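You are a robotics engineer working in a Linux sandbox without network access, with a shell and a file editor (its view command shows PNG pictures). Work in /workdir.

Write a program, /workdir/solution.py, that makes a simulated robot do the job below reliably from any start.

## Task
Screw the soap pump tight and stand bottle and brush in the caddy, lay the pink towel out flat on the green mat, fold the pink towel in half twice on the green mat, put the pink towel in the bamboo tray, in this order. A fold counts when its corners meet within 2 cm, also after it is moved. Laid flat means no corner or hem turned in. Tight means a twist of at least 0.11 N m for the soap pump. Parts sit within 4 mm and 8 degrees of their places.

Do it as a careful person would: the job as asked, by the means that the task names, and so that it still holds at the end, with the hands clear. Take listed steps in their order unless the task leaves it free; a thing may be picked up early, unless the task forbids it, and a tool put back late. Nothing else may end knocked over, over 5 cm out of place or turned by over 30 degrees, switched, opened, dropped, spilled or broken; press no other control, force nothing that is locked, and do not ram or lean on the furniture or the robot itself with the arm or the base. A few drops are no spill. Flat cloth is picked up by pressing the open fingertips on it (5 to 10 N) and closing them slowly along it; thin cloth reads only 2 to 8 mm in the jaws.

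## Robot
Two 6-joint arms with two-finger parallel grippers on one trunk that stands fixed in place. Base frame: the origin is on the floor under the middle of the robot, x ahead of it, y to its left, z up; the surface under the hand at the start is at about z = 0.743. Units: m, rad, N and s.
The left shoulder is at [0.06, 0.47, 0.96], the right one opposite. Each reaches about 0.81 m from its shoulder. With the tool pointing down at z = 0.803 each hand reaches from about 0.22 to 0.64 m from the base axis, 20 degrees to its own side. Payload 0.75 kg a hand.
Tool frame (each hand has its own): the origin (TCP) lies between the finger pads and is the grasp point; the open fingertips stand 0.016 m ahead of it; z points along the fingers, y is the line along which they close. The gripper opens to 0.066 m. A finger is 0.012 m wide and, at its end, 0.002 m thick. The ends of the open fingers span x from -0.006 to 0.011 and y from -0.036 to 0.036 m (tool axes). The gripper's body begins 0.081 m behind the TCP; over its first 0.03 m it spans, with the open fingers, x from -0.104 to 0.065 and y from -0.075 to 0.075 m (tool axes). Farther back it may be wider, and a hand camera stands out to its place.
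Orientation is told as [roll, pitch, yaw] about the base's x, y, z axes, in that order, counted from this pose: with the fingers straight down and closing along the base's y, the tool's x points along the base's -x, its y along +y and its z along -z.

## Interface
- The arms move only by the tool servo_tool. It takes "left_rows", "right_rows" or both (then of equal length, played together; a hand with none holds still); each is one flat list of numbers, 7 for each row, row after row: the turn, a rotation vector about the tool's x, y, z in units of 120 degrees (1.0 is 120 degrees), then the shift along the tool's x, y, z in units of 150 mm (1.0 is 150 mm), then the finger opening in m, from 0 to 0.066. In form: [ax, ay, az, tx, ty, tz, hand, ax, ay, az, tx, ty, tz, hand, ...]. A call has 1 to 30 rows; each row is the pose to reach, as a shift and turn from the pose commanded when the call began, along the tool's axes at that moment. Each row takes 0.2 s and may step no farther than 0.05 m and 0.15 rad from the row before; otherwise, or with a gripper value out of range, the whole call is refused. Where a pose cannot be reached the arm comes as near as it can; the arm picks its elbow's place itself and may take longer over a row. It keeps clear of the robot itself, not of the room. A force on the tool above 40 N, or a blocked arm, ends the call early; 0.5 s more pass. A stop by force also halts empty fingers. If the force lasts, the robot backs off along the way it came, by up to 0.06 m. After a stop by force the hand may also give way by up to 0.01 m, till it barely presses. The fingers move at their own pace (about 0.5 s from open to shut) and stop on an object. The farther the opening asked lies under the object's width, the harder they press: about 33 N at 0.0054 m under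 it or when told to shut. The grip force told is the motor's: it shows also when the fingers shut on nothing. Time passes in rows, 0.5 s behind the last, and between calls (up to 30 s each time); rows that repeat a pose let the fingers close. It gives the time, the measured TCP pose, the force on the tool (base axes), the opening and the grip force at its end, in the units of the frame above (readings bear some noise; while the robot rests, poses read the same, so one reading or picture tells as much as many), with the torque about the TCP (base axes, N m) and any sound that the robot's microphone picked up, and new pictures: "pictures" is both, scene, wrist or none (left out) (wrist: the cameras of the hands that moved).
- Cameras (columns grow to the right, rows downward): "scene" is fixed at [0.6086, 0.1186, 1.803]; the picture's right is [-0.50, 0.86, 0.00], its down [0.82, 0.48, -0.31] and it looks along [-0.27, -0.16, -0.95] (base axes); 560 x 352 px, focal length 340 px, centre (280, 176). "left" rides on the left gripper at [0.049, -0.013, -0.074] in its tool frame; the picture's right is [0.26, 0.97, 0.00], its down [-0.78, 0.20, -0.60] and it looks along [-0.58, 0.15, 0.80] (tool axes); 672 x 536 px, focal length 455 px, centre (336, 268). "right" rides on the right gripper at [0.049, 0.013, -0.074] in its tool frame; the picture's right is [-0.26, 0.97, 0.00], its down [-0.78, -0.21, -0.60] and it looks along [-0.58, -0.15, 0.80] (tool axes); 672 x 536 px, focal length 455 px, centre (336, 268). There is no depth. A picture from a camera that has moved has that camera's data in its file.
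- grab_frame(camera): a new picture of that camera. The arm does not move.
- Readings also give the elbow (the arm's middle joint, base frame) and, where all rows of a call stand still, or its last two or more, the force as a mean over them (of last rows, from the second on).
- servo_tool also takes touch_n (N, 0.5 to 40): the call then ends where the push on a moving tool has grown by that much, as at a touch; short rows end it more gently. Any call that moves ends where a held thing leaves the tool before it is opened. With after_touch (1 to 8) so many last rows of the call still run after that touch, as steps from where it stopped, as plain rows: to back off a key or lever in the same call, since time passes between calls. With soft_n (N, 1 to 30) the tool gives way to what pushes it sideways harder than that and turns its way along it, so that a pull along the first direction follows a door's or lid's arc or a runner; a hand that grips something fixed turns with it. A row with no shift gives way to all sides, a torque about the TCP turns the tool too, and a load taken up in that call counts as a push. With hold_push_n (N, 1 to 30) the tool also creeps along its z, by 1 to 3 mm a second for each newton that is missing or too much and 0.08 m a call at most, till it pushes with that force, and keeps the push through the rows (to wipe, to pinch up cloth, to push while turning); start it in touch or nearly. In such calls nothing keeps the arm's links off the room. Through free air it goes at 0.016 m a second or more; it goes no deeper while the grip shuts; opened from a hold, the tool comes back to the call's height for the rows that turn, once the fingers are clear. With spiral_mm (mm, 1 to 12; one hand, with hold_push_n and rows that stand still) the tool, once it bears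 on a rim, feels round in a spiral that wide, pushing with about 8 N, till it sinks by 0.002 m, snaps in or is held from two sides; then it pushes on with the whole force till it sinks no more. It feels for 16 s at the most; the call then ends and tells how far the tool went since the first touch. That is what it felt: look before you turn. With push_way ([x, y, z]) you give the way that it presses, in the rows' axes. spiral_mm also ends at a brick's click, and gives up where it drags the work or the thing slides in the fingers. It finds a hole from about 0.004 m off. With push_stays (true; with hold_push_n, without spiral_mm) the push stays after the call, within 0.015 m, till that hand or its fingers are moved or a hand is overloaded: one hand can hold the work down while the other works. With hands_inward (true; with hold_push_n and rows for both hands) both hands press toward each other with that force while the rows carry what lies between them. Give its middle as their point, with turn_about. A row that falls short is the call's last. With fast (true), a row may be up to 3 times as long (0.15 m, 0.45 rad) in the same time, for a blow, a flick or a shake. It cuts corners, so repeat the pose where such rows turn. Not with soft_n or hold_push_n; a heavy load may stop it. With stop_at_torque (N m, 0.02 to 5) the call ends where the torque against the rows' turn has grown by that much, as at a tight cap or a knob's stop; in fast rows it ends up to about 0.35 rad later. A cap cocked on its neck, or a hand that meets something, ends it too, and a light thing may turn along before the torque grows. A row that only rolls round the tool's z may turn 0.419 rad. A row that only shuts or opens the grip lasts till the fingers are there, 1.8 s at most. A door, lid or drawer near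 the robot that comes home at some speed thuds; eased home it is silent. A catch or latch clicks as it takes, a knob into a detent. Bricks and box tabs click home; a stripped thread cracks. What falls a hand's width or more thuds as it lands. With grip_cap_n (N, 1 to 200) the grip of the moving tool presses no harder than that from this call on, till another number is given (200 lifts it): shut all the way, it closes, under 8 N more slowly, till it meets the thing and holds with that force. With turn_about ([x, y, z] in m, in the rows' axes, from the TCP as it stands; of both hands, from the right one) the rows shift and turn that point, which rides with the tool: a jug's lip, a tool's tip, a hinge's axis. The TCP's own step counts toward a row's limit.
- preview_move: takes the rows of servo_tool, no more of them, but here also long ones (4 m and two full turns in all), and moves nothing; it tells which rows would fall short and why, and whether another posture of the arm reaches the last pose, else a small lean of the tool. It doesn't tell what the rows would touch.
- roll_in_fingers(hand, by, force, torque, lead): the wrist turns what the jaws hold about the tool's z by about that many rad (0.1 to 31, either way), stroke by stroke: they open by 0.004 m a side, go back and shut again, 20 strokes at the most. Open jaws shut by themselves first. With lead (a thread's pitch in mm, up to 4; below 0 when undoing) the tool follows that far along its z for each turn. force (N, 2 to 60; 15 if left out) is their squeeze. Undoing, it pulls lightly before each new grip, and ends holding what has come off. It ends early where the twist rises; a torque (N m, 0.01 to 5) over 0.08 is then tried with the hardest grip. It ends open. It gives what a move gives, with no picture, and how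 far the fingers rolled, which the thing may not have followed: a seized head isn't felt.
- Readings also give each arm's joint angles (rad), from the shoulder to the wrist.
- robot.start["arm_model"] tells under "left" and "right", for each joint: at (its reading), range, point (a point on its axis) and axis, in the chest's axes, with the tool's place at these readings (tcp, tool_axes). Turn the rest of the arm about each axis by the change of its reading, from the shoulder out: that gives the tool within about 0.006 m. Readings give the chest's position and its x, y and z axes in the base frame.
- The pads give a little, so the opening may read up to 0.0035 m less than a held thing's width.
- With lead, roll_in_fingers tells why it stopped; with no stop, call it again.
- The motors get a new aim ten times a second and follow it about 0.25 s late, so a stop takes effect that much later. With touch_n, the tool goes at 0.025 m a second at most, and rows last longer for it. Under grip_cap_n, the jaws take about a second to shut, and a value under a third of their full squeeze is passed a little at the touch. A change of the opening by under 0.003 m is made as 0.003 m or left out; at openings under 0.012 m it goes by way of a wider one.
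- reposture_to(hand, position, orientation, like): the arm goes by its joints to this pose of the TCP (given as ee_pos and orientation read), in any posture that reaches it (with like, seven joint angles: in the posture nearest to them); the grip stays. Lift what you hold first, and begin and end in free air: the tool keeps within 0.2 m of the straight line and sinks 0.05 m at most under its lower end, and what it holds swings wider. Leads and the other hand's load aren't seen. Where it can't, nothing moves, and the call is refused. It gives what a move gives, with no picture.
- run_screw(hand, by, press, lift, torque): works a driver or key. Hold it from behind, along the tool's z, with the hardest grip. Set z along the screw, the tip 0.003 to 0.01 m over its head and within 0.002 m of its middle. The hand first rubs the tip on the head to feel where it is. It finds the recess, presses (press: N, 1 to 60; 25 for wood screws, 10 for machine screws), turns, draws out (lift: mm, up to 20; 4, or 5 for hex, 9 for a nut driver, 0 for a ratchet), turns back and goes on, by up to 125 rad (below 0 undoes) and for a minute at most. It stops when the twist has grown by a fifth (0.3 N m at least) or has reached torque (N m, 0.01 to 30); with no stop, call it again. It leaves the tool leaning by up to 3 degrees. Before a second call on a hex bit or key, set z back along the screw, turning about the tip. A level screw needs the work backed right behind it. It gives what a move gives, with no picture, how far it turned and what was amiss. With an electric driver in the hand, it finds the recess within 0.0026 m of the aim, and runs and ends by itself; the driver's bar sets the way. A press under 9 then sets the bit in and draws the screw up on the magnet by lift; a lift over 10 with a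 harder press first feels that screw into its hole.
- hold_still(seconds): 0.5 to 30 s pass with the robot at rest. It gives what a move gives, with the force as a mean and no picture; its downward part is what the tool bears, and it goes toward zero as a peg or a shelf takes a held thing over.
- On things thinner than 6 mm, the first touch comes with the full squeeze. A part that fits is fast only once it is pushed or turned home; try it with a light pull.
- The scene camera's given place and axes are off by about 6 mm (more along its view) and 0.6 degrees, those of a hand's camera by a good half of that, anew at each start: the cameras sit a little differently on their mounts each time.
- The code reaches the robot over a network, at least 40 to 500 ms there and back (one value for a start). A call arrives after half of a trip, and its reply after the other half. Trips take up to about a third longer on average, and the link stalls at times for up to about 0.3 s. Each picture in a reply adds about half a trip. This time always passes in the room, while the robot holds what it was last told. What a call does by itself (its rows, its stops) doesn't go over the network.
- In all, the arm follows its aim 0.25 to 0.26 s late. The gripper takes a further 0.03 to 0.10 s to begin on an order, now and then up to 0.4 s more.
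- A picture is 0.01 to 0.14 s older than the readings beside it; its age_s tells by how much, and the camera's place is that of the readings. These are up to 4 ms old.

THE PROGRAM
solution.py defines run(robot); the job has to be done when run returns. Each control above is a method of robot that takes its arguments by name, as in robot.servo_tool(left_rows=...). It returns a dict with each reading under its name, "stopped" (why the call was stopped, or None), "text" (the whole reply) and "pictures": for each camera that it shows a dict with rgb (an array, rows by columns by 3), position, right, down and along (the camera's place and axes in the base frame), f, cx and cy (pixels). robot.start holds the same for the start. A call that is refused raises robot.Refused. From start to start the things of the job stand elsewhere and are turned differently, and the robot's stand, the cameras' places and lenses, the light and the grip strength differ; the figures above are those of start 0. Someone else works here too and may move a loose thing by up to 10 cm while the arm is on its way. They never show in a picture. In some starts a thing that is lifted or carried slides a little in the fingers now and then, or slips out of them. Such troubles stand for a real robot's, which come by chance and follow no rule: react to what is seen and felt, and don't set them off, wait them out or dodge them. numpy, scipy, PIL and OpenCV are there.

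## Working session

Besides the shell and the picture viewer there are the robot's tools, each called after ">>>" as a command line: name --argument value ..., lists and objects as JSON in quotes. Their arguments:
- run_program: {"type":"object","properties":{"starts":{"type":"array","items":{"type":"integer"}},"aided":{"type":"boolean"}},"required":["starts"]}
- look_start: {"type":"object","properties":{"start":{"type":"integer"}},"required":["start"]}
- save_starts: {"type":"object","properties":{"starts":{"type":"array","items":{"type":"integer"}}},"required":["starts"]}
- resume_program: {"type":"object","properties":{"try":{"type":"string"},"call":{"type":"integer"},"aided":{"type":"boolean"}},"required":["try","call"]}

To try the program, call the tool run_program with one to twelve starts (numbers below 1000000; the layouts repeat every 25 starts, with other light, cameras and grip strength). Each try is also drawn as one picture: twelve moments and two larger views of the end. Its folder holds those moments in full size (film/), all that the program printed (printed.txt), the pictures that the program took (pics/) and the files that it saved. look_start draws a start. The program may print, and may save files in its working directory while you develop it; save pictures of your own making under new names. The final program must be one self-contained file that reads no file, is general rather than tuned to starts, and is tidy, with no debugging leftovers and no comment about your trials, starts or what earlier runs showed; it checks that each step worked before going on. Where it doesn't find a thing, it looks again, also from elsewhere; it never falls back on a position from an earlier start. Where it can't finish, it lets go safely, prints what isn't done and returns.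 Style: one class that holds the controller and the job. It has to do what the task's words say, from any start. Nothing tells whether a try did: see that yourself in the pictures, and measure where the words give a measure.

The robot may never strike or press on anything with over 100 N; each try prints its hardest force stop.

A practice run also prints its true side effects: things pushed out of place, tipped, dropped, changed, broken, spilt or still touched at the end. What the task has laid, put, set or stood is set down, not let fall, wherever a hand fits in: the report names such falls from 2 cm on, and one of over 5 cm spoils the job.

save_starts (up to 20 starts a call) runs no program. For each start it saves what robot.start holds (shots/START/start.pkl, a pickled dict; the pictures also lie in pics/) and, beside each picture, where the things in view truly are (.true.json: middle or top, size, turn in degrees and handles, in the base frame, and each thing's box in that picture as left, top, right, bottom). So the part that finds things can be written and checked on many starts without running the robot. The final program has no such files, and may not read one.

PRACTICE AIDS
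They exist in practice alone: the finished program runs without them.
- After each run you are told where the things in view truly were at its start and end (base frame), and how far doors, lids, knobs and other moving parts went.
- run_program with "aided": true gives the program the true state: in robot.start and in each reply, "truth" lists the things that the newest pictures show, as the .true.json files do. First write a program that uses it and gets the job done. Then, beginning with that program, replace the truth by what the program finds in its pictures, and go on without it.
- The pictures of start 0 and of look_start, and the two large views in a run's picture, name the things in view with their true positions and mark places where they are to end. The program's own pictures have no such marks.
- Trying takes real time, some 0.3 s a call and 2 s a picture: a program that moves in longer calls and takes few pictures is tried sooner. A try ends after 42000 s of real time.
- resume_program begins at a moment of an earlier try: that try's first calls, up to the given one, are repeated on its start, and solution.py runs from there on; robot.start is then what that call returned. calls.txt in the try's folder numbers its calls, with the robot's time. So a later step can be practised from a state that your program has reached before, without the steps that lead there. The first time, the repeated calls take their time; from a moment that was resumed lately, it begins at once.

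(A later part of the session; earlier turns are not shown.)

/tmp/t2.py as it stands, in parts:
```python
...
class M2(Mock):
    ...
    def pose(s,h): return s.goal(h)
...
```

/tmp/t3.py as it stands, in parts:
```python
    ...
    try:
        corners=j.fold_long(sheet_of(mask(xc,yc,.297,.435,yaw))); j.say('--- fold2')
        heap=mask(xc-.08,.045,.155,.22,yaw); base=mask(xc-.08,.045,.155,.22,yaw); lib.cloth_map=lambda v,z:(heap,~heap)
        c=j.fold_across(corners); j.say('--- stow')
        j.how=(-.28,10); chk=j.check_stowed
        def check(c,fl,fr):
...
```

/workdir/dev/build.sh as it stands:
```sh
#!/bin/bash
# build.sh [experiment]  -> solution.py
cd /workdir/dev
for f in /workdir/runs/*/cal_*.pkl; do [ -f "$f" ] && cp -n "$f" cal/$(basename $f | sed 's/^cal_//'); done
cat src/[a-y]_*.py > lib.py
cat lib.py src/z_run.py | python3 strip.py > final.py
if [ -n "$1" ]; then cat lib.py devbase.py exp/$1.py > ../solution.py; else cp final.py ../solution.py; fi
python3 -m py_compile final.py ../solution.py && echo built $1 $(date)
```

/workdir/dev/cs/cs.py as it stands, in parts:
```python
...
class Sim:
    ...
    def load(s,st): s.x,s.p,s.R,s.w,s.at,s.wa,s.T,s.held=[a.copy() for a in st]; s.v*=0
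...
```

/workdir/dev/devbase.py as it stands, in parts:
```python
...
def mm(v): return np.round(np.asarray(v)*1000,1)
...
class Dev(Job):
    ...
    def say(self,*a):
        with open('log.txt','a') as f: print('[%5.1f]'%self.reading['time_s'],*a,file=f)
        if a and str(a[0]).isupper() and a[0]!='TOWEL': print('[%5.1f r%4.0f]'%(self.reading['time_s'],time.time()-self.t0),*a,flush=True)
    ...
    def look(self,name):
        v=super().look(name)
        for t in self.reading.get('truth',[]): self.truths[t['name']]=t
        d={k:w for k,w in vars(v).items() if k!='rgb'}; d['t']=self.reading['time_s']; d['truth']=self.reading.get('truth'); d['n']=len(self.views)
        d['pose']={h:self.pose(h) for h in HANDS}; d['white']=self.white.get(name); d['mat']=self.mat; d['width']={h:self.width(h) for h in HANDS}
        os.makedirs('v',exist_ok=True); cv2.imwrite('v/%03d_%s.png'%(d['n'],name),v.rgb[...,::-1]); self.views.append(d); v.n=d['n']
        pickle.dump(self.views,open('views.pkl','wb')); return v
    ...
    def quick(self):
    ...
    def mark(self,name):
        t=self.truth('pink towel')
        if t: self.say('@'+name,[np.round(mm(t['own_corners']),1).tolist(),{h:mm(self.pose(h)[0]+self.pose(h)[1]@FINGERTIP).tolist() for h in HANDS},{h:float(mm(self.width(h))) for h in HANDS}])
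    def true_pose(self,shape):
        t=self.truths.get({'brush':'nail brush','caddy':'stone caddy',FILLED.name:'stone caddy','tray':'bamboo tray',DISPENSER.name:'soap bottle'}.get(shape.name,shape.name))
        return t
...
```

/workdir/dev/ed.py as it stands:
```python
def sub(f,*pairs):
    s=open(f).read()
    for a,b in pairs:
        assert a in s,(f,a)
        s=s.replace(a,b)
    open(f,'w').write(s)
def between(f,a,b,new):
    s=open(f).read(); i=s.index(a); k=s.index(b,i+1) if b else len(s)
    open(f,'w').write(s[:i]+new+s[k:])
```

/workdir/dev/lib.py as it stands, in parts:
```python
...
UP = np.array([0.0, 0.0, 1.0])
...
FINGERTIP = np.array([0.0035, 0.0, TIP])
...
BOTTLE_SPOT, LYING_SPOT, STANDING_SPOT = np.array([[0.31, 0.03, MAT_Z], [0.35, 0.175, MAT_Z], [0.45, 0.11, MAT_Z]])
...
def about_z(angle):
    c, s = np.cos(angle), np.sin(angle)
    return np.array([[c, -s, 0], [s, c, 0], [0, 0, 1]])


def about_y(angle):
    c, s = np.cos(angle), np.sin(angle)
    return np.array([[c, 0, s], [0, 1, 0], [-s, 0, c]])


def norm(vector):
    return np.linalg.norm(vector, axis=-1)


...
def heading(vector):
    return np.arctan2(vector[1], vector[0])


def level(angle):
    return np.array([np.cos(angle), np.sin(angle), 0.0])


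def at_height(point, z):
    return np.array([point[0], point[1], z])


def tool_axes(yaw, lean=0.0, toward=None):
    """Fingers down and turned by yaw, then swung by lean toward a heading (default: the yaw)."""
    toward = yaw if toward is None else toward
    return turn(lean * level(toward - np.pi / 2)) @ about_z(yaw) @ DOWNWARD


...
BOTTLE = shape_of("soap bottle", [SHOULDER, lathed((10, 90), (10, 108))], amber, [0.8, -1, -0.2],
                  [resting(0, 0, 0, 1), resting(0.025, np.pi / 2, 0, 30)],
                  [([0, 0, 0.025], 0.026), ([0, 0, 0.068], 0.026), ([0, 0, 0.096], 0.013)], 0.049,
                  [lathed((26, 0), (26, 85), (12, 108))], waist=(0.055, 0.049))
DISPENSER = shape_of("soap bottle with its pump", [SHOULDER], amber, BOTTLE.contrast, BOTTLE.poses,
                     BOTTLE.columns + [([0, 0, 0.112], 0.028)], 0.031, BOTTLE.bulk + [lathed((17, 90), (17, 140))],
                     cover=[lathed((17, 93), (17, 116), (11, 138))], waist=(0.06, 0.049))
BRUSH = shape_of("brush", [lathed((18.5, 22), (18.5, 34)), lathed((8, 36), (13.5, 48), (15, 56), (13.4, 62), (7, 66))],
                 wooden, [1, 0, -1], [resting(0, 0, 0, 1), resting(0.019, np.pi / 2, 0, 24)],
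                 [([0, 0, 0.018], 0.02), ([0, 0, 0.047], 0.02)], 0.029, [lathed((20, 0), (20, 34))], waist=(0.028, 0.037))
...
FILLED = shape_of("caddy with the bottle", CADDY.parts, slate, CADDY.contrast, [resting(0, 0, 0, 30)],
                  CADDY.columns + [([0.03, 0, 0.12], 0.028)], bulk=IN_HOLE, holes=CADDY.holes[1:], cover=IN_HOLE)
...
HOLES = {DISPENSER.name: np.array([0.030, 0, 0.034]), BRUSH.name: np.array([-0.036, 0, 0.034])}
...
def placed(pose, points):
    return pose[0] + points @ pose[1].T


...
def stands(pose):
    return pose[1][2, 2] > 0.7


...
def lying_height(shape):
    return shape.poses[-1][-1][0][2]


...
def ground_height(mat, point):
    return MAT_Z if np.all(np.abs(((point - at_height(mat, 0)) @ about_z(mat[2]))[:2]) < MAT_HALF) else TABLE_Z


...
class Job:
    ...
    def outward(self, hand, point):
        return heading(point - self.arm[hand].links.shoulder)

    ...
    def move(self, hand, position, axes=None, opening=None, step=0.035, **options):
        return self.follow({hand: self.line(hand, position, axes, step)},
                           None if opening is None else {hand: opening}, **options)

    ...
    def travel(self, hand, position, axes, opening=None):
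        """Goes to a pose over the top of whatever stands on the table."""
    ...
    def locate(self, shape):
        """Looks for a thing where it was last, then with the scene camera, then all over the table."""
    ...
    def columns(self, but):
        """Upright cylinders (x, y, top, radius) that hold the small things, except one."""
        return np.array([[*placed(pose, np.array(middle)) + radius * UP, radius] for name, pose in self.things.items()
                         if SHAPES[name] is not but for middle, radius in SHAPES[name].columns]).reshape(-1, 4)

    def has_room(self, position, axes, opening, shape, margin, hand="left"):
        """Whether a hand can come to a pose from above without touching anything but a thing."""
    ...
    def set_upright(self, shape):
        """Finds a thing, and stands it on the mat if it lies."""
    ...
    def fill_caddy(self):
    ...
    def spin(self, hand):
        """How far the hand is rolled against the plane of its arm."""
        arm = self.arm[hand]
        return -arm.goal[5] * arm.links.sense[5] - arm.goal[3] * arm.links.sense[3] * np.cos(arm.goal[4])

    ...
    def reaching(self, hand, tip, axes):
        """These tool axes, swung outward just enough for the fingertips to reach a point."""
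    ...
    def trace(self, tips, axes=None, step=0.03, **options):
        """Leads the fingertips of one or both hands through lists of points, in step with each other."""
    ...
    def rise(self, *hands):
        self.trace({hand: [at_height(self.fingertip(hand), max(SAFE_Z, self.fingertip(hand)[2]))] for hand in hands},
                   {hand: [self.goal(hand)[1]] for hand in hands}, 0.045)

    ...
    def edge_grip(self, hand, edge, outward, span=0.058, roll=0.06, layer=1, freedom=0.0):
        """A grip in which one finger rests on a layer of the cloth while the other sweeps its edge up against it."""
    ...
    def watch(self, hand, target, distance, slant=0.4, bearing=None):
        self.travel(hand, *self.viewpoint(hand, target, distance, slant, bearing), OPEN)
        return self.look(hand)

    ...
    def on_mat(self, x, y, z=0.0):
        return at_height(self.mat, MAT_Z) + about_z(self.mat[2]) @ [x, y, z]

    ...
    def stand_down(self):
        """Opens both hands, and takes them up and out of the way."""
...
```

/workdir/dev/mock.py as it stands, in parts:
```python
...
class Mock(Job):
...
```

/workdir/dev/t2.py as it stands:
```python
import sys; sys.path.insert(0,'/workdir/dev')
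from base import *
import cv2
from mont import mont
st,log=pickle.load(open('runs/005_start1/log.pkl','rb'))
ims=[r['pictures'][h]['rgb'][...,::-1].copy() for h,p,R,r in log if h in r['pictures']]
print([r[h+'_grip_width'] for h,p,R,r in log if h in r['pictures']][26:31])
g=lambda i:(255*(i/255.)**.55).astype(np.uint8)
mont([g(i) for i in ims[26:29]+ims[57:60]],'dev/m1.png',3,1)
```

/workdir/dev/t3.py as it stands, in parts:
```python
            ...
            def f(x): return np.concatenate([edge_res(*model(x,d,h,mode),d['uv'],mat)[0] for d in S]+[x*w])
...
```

```bash
cd /workdir/dev; cat > exp/pm4.py <<'EOF'
class P(Dev):
    pushed=False
    def topple(self,shape,h):
        self.pushed=True; self.locate(shape); foot=self.things[shape.name][0]; cols=self.columns(shape); opts=[]
        for a in np.radians(np.arange(0,360,20)+self.variant*7):
            w=level(a); land=foot+.07*w; start=foot-.05*w+h*UP; end=foot+.02*w+h*UP
            try: axes=self.reaching('left',end,self.reaching('left',start,tool_axes(self.outward('left',foot))))
            except RuntimeError: continue
            if all(self.has_room(p-axes@FINGERTIP,axes,.01,shape,.005) for p in (start,end)) and .27<land[0]<.62 and land[1]<.47:
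                opts.append((min(.07,(norm(cols[:,:2]-land[:2])-cols[:,3]).min())+.001*np.sin(a*3+self.variant),start,end,axes))
        if not opts: self.say('NOPUSH'); return
        _,start,end,axes=max(opts,key=lambda o:o[0])
        self.travel('left',start-axes@FINGERTIP,axes,.014); self.move('left',end-axes@FINGERTIP,step=.01); self.rise('left'); self.robot.hold_still(seconds=1.5)
        self.look('scene'); self.say('TOPPLED',self.true_pose(shape) and [self.true_pose(shape)[k] for k in ('centre','tilt','yaw')])
        raise RuntimeError('toppled')
    def screw_on_pump(self):
        if self.variant%4==0 and not self.pushed: self.topple(BOTTLE,.085)
        super().screw_on_pump()
    def stand_in_caddy(self,shape,caddy):
        if not self.pushed and self.variant%4==1: self.topple(DISPENSER,.1)
        if not self.pushed and self.variant%4==2 and shape is BRUSH: self.topple(BRUSH,.052)
        super().stand_in_caddy(shape,caddy); self.say('IN',shape.name)
def run(robot):
    j=P(robot); j.cap=2700
    try: j.quick(); j.fill_caddy(); j.say('DONE')
    except TimeUp: j.say('TIMEUP')
    except RuntimeError as e: j.say('FAILED',e); j.stand_down()
EOF
python3 - <<'EOF'
import sys; sys.path.insert(0,'/workdir/dev')
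from ed import *
between('/workdir/dev/devbase.py',"    def side_looks(","Failure=",'''    def probe(self,name,spot):
        axes=tool_axes(self.outward('right',spot)); rows=[]
        self.trace({'right':[spot+.06*UP,spot+.034*UP]},{'right':[axes]*2},openings={'right':.014})
        for height in np.arange(.028 if name!='floor' else .01,-.013,-.003):
            self.trace({'right':[spot+height*UP]},{'right':[axes]},.008,free=False)
            rest=placed(self.pose('right'),FINGERTIP)[2]-spot[2]; rows.append([float(mm(height)),float(mm(rest)),self.reading['right_contact_force'][2]])
            if rest-height>.009: break
        self.say('probe',name,[mm(spot).tolist(),rows]); self.trace({'right':[spot+.06*UP]},{'right':[axes]})
    def side_looks(self,top,outer,floor,frame):
        yaw=heading(frame[:,0]); self.say('side',[mm(floor).tolist(),round(float(yaw),3)])
        for distance,slant,bearing in ((.22,.95,1.5+yaw),(.17,.85,2.7)):
            try: self.say('sideview',self.watch('right',outer,distance,slant,bearing).n)
            except RuntimeError: pass
        c=at_height(top,floor[2]); self.travel('right',c+.15*UP,tool_axes(self.outward('right',c)))
        for name,d in (('corner',[-.022,.022,0]),('edge',[-.022,.11,0]),('middle',[-.15,.08,0])): self.probe(name,c+frame@d)
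        if self.variant%2: self.probe('floor',at_height(floor+frame@[.128,0,0],floor[2]))
        self.rise('right'); self.mark('patted')
''')
EOF
./build.sh pm4; sed -i 's/j.how=(-.28,10); //; s/Mock.side_looks=.*/Mock.side_looks=lambda s,top,*a:(s.watch("right",top,.22,.95,1.5),s.watch("right",top,.17,.85,2.7))/; s/corners=j.fold_long(sheet_of(mask(xc,yc,.297,.435,yaw)));/cs=j.fold_long(sheet_of(mask(xc,yc,.297,.435,yaw))); j.lay_again({h:c.top for h,c in cs.items()},-1,2); corners={h:c.outer for h,c in cs.items()};/' /tmp/t3.py; python3 /tmp/t3.py 99 2>&1 | grep -v Warn
cat > /tmp/t4.py <<'EOF'
# toppled things, dry run
import sys,json,glob,time,traceback; sys.path.insert(0,'/workdir/dev')
exec(open('/tmp/t2.py').read().split('for st in range')[0])
def notice(s,v,sh,track=0):
    p=s.things[sh.name]
    if stands(p) and sh.waist: s.things[sh.name]=(at_height(p[0],ground_height(s.mat,p[0])),about_z(heading(p[1][:,0])))
    return True
M2.notice=notice
def close_on(s,sh,*a): s.w=sh.width if stands(s.things[sh.name]) else sh.waist[1]; s.o.append('%s %d/%d'%(sh.name[-4:],np.degrees(np.arccos(np.clip(-a[1][2,2],-1,1))),np.degrees(s.spin('left')))); return Mock.close_on(s,sh,*a)
M2.close_on=close_on
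rng=np.random.default_rng(0); bad=0
for st in range(25):
  T={t['name']:t for t in json.load(open(glob.glob(f'/workdir/shots/{st}/pics/*scene*.true.json')[0]))['things']}
  if any(n not in T for n in('soap pump','soap bottle','nail brush','stone caddy')): continue
  for sh in (BOTTLE,DISPENSER,BRUSH):
    j=M2((*T['green mat']['top'][:2],0)); j.loud=False; j.reading={'right_contact_force':0}; j.o=[]; j.n=0
    P=lambda n:at_height(T[n]['centre'],.74); cad=(P('stone caddy'),about_z(np.radians(T['stone caddy']['yaw']+90)))
    j.things={FILLED.name:cad} if sh is BRUSH else {'caddy':cad,'brush':(P('nail brush'),np.eye(3))}
    for _ in range(100):
        R=about_z(rng.uniform(0,6.28))@about_y(np.pi/2); foot=at_height((cad[0] if sh is BRUSH else P('soap bottle') if sh is BOTTLE else BOTTLE_SPOT)+rng.normal(0,.05,3),.74+lying_height(sh)+.003*(sh is DISPENSER))
        cols=j.columns(sh); pts=placed((foot,R),np.outer(np.linspace(0,2*sh.waist[0],5),UP))
        if (norm(pts[:,None,:2]-cols[:,:2])-cols[:,3]).min()>lying_height(sh)-.003 and pts[:,0].min()>.22: break
    j.things[sh.name]=(foot,R)
    try: j.set_upright(sh); print(st,sh.name[-5:],'ok t=%.0f'%j.t,j.o,'maxstep %.2f'%np.abs(np.diff(j.trail['left'],axis=0)).max())
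    except RuntimeError as e: bad+=1; print(st,sh.name[-5:],'FAIL',e,[f.name for f in traceback.extract_tb(e.__traceback__)][1:],j.o,foot,mm(foot-cad[0]))
print(bad)
EOF
python3 /tmp/t4.py 2>&1 | grep -v "Warn\|P,R=" | cut -c1-210
```

```text
built pm4 Fri Jan 1 05:59:30 UTC 2027
  P,R=s.goal(h); s.say(h,len(p)-1,'tip',mm(P+R@FINGERTIP),'lean %.0f'%np.degrees(np.arccos(-R[2,2])),'q',p[-1],'maxstep %.2f'%np.abs(np.diff(p,axis=0)).max())
0 138 maxstep [np.float64(0.24), np.float64(0.22)]
1 136 maxstep [np.float64(0.24), np.float64(0.22)]
2 137 maxstep [np.float64(0.18), np.float64(0.22)]
3 137 maxstep [np.float64(0.21), np.float64(0.21)]
4 138 maxstep [np.float64(0.22), np.float64(0.22)]
5 137 maxstep [np.float64(0.24), np.float64(0.22)]
6 137 maxstep [np.float64(0.18), np.float64(0.22)]
7 137 maxstep [np.float64(0.21), np.float64(0.21)]
8 138 maxstep [np.float64(0.19), np.float64(0.26)]
9 137 maxstep [np.float64(0.24), np.float64(0.21)]
10 138 maxstep [np.float64(0.18), np.float64(0.21)]
11 the left hand cannot reach [0.327 0.219 0.743] ['<module>', 'fold_across', 'edge_grip', 'pinch_axes']
0 ottle ok t=51 ['ttle 0/-58', 'ttle 38/0'] maxstep 0.48
0  pump ok t=51 ['pump 7/11', 'pump 38/0'] maxstep 0.46
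0 brush ok t=60 ['rush 7/155', 'rush 38/0'] maxstep 0.19
1 ottle ok t=54 ['ttle 40/39', 'ttle 38/0'] maxstep 0.48
1  pump ok t=51 ['pump 15/14', 'pump 38/0'] maxstep 0.46
1 brush ok t=58 ['rush 0/116', 'rush 38/0'] maxstep 0.19
2 ottle ok t=50 ['ttle 0/0', 'ttle 38/0'] maxstep 0.48
2  pump ok t=51 ['pump 0/-43', 'pump 38/0'] maxstep 0.46
2 brush ok t=49 ['rush 40/1', 'rush 38/0'] maxstep 0.20
3 ottle ok t=53 ['ttle 27/-54', 'ttle 38/0'] maxstep 0.48
3  pump ok t=55 ['pump 0/-72', 'pump 38/0'] maxstep 0.46
3 brush ok t=49 ['rush 44/0', 'rush 38/0'] maxstep 0.19
4 ottle ok t=54 ['ttle 0/-114', 'ttle 38/0'] maxstep 0.48
4  pump ok t=59 ['pump 0/-154', 'pump 38/0'] maxstep 0.46
4 brush ok t=48 ['rush 15/-33', 'rush 38/0'] maxstep 0.19
5 ottle ok t=59 ['ttle 0/141', 'ttle 38/0'] maxstep 0.48
5  pump ok t=50 ['pump 0/-39', 'pump 38/0'] maxstep 0.46
5 brush ok t=50 ['rush 24/18', 'rush 38/0'] maxstep 0.19
6 ottle ok t=50 ['ttle 0/-50', 'ttle 38/0'] maxstep 0.48
6  pump ok t=54 ['pump 24/-27', 'pump 38/0'] maxstep 0.46
6 brush ok t=49 ['rush 0/-33', 'rush 38/0'] maxstep 0.19
7 ottle ok t=49 ['ttle 0/15', 'ttle 38/0'] maxstep 0.48
7  pump ok t=50 ['pump 4/0', 'pump 38/0'] maxstep 0.46
7 brush ok t=52 ['rush 4/-109', 'rush 38/0'] maxstep 0.20
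8 ottle ok t=48 ['ttle 0/-54', 'ttle 38/0'] maxstep 0.48
8  pump ok t=50 ['pump 0/-40', 'pump 38/0'] maxstep 0.46
8 brush FAIL there is no room to hold the brush ['set_upright', 'lay_outward', 'take', '<lambda>', 'waist_grip'] [] [0.306 0.257 0.759] [ 15.1 -63.   19. ]
9 ottle ok t=50 ['ttle 0/-46', 'ttle 38/0'] maxstep 0.48
9  pump ok t=52 ['pump 0/98', 'pump 38/0'] maxstep 0.46
9 brush ok t=50 ['rush 0/-72', 'rush 38/0'] maxstep 0.20
10 ottle ok t=51 ['ttle 4/83', 'ttle 38/0'] maxstep 0.48
10  pump ok t=50 ['pump 0/16', 'pump 38/0'] maxstep 0.46
10 brush ok t=50 ['rush 0/-59', 'rush 38/0'] maxstep 0.19
11 ottle ok t=48 ['ttle 0/-43', 'ttle 38/0'] maxstep 0.48
11  pump ok t=52 ['pump 0/75', 'pump 38/0'] maxstep 0.46
11 brush ok t=49 ['rush 7/5', 'rush 38/0'] maxstep 0.19
12 ottle ok t=56 ['ttle 0/95', 'ttle 38/0'] maxstep 0.48
12  pump ok t=53 ['pump 0/78', 'pump 38/0'] maxstep 0.46
12 brush ok t=50 ['rush 27/31', 'rush 38/0'] maxstep 0.21
13 ottle ok t=50 ['ttle 0/-34', 'ttle 38/0'] maxstep 0.48
13  pump ok t=50 ['pump 0/5', 'pump 38/0'] maxstep 0.46
13 brush ok t=50 ['rush 4/46', 'rush 38/0'] maxstep 0.19
14 ottle ok t=54 ['ttle 32/-71', 'ttle 38/0'] maxstep 0.48
14  pump ok t=57 ['pump 0/135', 'pump 38/0'] maxstep 0.46
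14 brush ok t=54 ['rush 27/155', 'rush 38/0'] maxstep 0.87
15 ottle ok t=53 ['ttle 0/-154', 'ttle 38/0'] maxstep 0.48
15  pump ok t=53 ['pump 0/-103', 'pump 38/0'] maxstep 0.46
15 brush FAIL there is no room to hold the brush ['set_upright', 'lay_outward', 'take', '<lambda>', 'waist_grip'] [] [0.28  0.367 0.759] [-33.8  57.2  19. ]
16 ottle ok t=50 ['ttle 0/-8', 'ttle 38/0'] maxstep 0.48
16  pump ok t=53 ['pump 19/1', 'pump 38/0'] maxstep 0.46
16 brush FAIL there is no room to hold the brush ['set_upright', 'lay_outward', 'take', '<lambda>', 'waist_grip'] [] [0.3   0.372 0.759] [-6.7 64.9 19. ]
17 ottle ok t=50 ['ttle 0/-77', 'ttle 38/0'] maxstep 0.48
17  pump ok t=55 ['pump 0/114', 'pump 38/0'] maxstep 0.46
17 brush ok t=55 ['rush 4/71', 'rush 38/0'] maxstep 0.19
18 ottle ok t=54 ['ttle 24/-160', 'ttle 38/0'] maxstep 0.48
18  pump ok t=58 ['pump 0/146', 'pump 38/0'] maxstep 0.46
18 brush FAIL there is no room to hold the brush ['set_upright', 'lay_outward', 'take', '<lambda>', 'waist_grip'] [] [0.366 0.294 0.759] [ 20.7 -62.5  19. ]
19 ottle ok t=52 ['ttle 0/91', 'ttle 38/0'] maxstep 0.48
19  pump ok t=61 ['pump 0/-165', 'pump 38/0'] maxstep 0.46
19 brush ok t=49 ['rush 28/23', 'rush 38/0'] maxstep 0.21
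20 ottle ok t=54 ['ttle 0/-136', 'ttle 38/0'] maxstep 0.48
20  pump ok t=51 ['pump 7/26', 'pump 38/0'] maxstep 0.46
20 brush ok t=51 ['rush 4/-81', 'rush 38/0'] maxstep 0.19
21 ottle ok t=51 ['ttle 4/55', 'ttle 38/0'] maxstep 0.48
21  pump ok t=55 ['pump 0/103', 'pump 38/0'] maxstep 0.46
21 brush ok t=50 ['rush 0/46', 'rush 38/0'] maxstep 0.19
22 ottle ok t=52 ['ttle 0/-166', 'ttle 38/0'] maxstep 0.48
22  pump ok t=53 ['pump 0/93', 'pump 38/0'] maxstep 0.46
22 brush FAIL there is no room to hold the brush ['set_upright', 'lay_outward', 'take', '<lambda>', 'waist_grip'] [] [0.241 0.412 0.759] [-88.1 -16.   19. ]
23 ottle ok t=58 ['ttle 0/119', 'ttle 38/0'] maxstep 0.48
23  pump ok t=50 ['pump 0/-12', 'pump 38/0'] maxstep 0.46
23 brush ok t=52 ['rush 0/103', 'rush 38/0'] maxstep 0.19
24 ottle ok t=50 ['ttle 0/-1', 'ttle 38/0'] maxstep 0.48
24  pump ok t=53 ['pump 0/-55', 'pump 38/0'] maxstep 0.46
24 brush ok t=50 ['rush 7/-43', 'rush 38/0'] maxstep 0.19
5
```

```bash
cd /workdir/dev; cat > /tmp/t5.py <<'EOF'
import sys,json,glob; sys.path.insert(0,'/workdir/dev')
from mock import *
for st in range(25):
    T={t['name']:t for t in json.load(open(glob.glob(f'/workdir/shots/{st}/pics/*scene*.true.json')[0]))['things']}
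    if 'stone caddy' not in T: print(st,'?'); continue
    j=Mock((*T['green mat']['top'][:2],0)); j.loud=False
    cad=(at_height(T['stone caddy']['centre'],.74),about_z(np.radians(T['stone caddy']['yaw']+90))); j.things={FILLED.name:cad}
    b=placed(cad,HOLES[DISPENSER.name])-j.on_mat(0,0); o=[]
    for dy in (-.02,-.005,.01):
      for dx in (-.02,.02):
        c=j.on_mat(np.clip(.4-j.mat[0],-.02,.02)-.14+dx,.217+dy)
        try:
            g=j.edge_grip('left',c+[.055,-.002,0],level(np.pi/2),roll=.17,layer=2); o.append('%.2f/%3d'%(abs(g.axes[2,1]),np.degrees(np.arcsin(g.axes[2,0]))))
        except RuntimeError: o.append('  FAIL  ')
    print(st,mm(b[:2]),*o)
EOF
python3 /tmp/t5.py
```

```text
0 [-27.1 338.4] 0.17/  0 0.17/  0 0.17/  0 0.17/  0 0.17/  0 0.17/-15
1 [-54.  330.5] 0.17/  0 0.17/  0 0.17/  0 0.17/  0 0.17/-11 0.17/ 19
2 [-32. 331.] 0.17/  0 0.17/  0 0.17/  0 0.17/  0 0.17/ -7 0.17/-19
3 [-50.8 326.7] 0.17/  0 0.17/  0 0.17/ -7 0.17/-15 0.17/ -3 0.17/-50
4 [ 23.6 399. ] 0.17/  0 0.17/  0 0.17/  0 0.17/  0 0.17/  0 0.17/  0
5 [-66.2 331.3] 0.17/  0 0.17/  0 0.17/  0 0.17/  0 0.17/-15 0.17/ 15
6 [-69.8 357.7] 0.17/  0 0.17/  0 0.17/  0 0.17/  0 0.17/  0 0.17/  0
7 [-32.1 325.9] 0.17/  0 0.17/  0 0.17/-11 0.17/-15 0.17/ -3 0.17/ -7
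8 [-59.  324.5] 0.17/  0 0.17/  0 0.17/-15 0.17/ 19 0.17/ -7 0.17/  7
9 [-57.8 356.7] 0.17/  0 0.17/  0 0.17/  0 0.17/  0 0.17/  0 0.17/  0
10 [-54. 341.] 0.17/  0 0.17/  0 0.17/  0 0.17/  0 0.17/-15 0.17/ 19
11 [-69.9 327.7] 0.17/  0 0.17/  0 0.17/-15 0.17/ 11 0.17/ -7 0.17/  7
12 [-65.1 328.1] 0.17/  0 0.17/  0 0.17/  7 0.17/ 15 0.17/ -7 0.17/  7
13 [-51.3 344.8] 0.17/  0 0.17/  0 0.17/  0 0.17/  0 0.17/  0 0.17/  0
14 [-60.  327.5] 0.17/  0 0.17/  0 0.17/ -7 0.17/-15 0.17/ -3 0.17/-50
15 [-36.  314.5] 0.17/  0 0.17/  3 0.17/ -7 0.17/-19 0.08/  0 0.08/ -7
16 [-102.6  316.7] 0.17/  0 0.17/  0 0.17/ 15 0.17/ 15 0.08/  0 0.17/ 19
17 [-65. 330.] 0.17/  0 0.17/  0 0.17/  0 0.17/  0 0.17/-15 0.17/ 15
18 [-55. 311.] 0.17/ -7 0.17/-15 0.17/ -3 0.17/-50 0.00/  0 0.17/-50
19 [-57.9 320.7] 0.17/  0 0.17/  0 0.17/ -3 0.17/-47 0.08/  0 0.17/-50
20 [-72.  312.5] 0.17/-15 0.17/ 11 0.17/ -7 0.17/  7 0.00/  0 0.00/  0
21 [-50. 320.] 0.17/  0 0.17/  0 0.17/  3 0.17/ 19 0.08/  0 0.08/  0
22 [-23.4 371.3] 0.17/  0 0.17/  0 0.17/  0 0.17/  0 0.17/  0 0.17/  0
23 [-64.2 341.9] 0.17/  0 0.17/  0 0.17/  0 0.17/  0 0.17/-15 0.17/ 15
24 [-42.  339.6] 0.17/  0 0.17/  0 0.17/  0 0.17/  0 0.17/-15 0.17/-23
```

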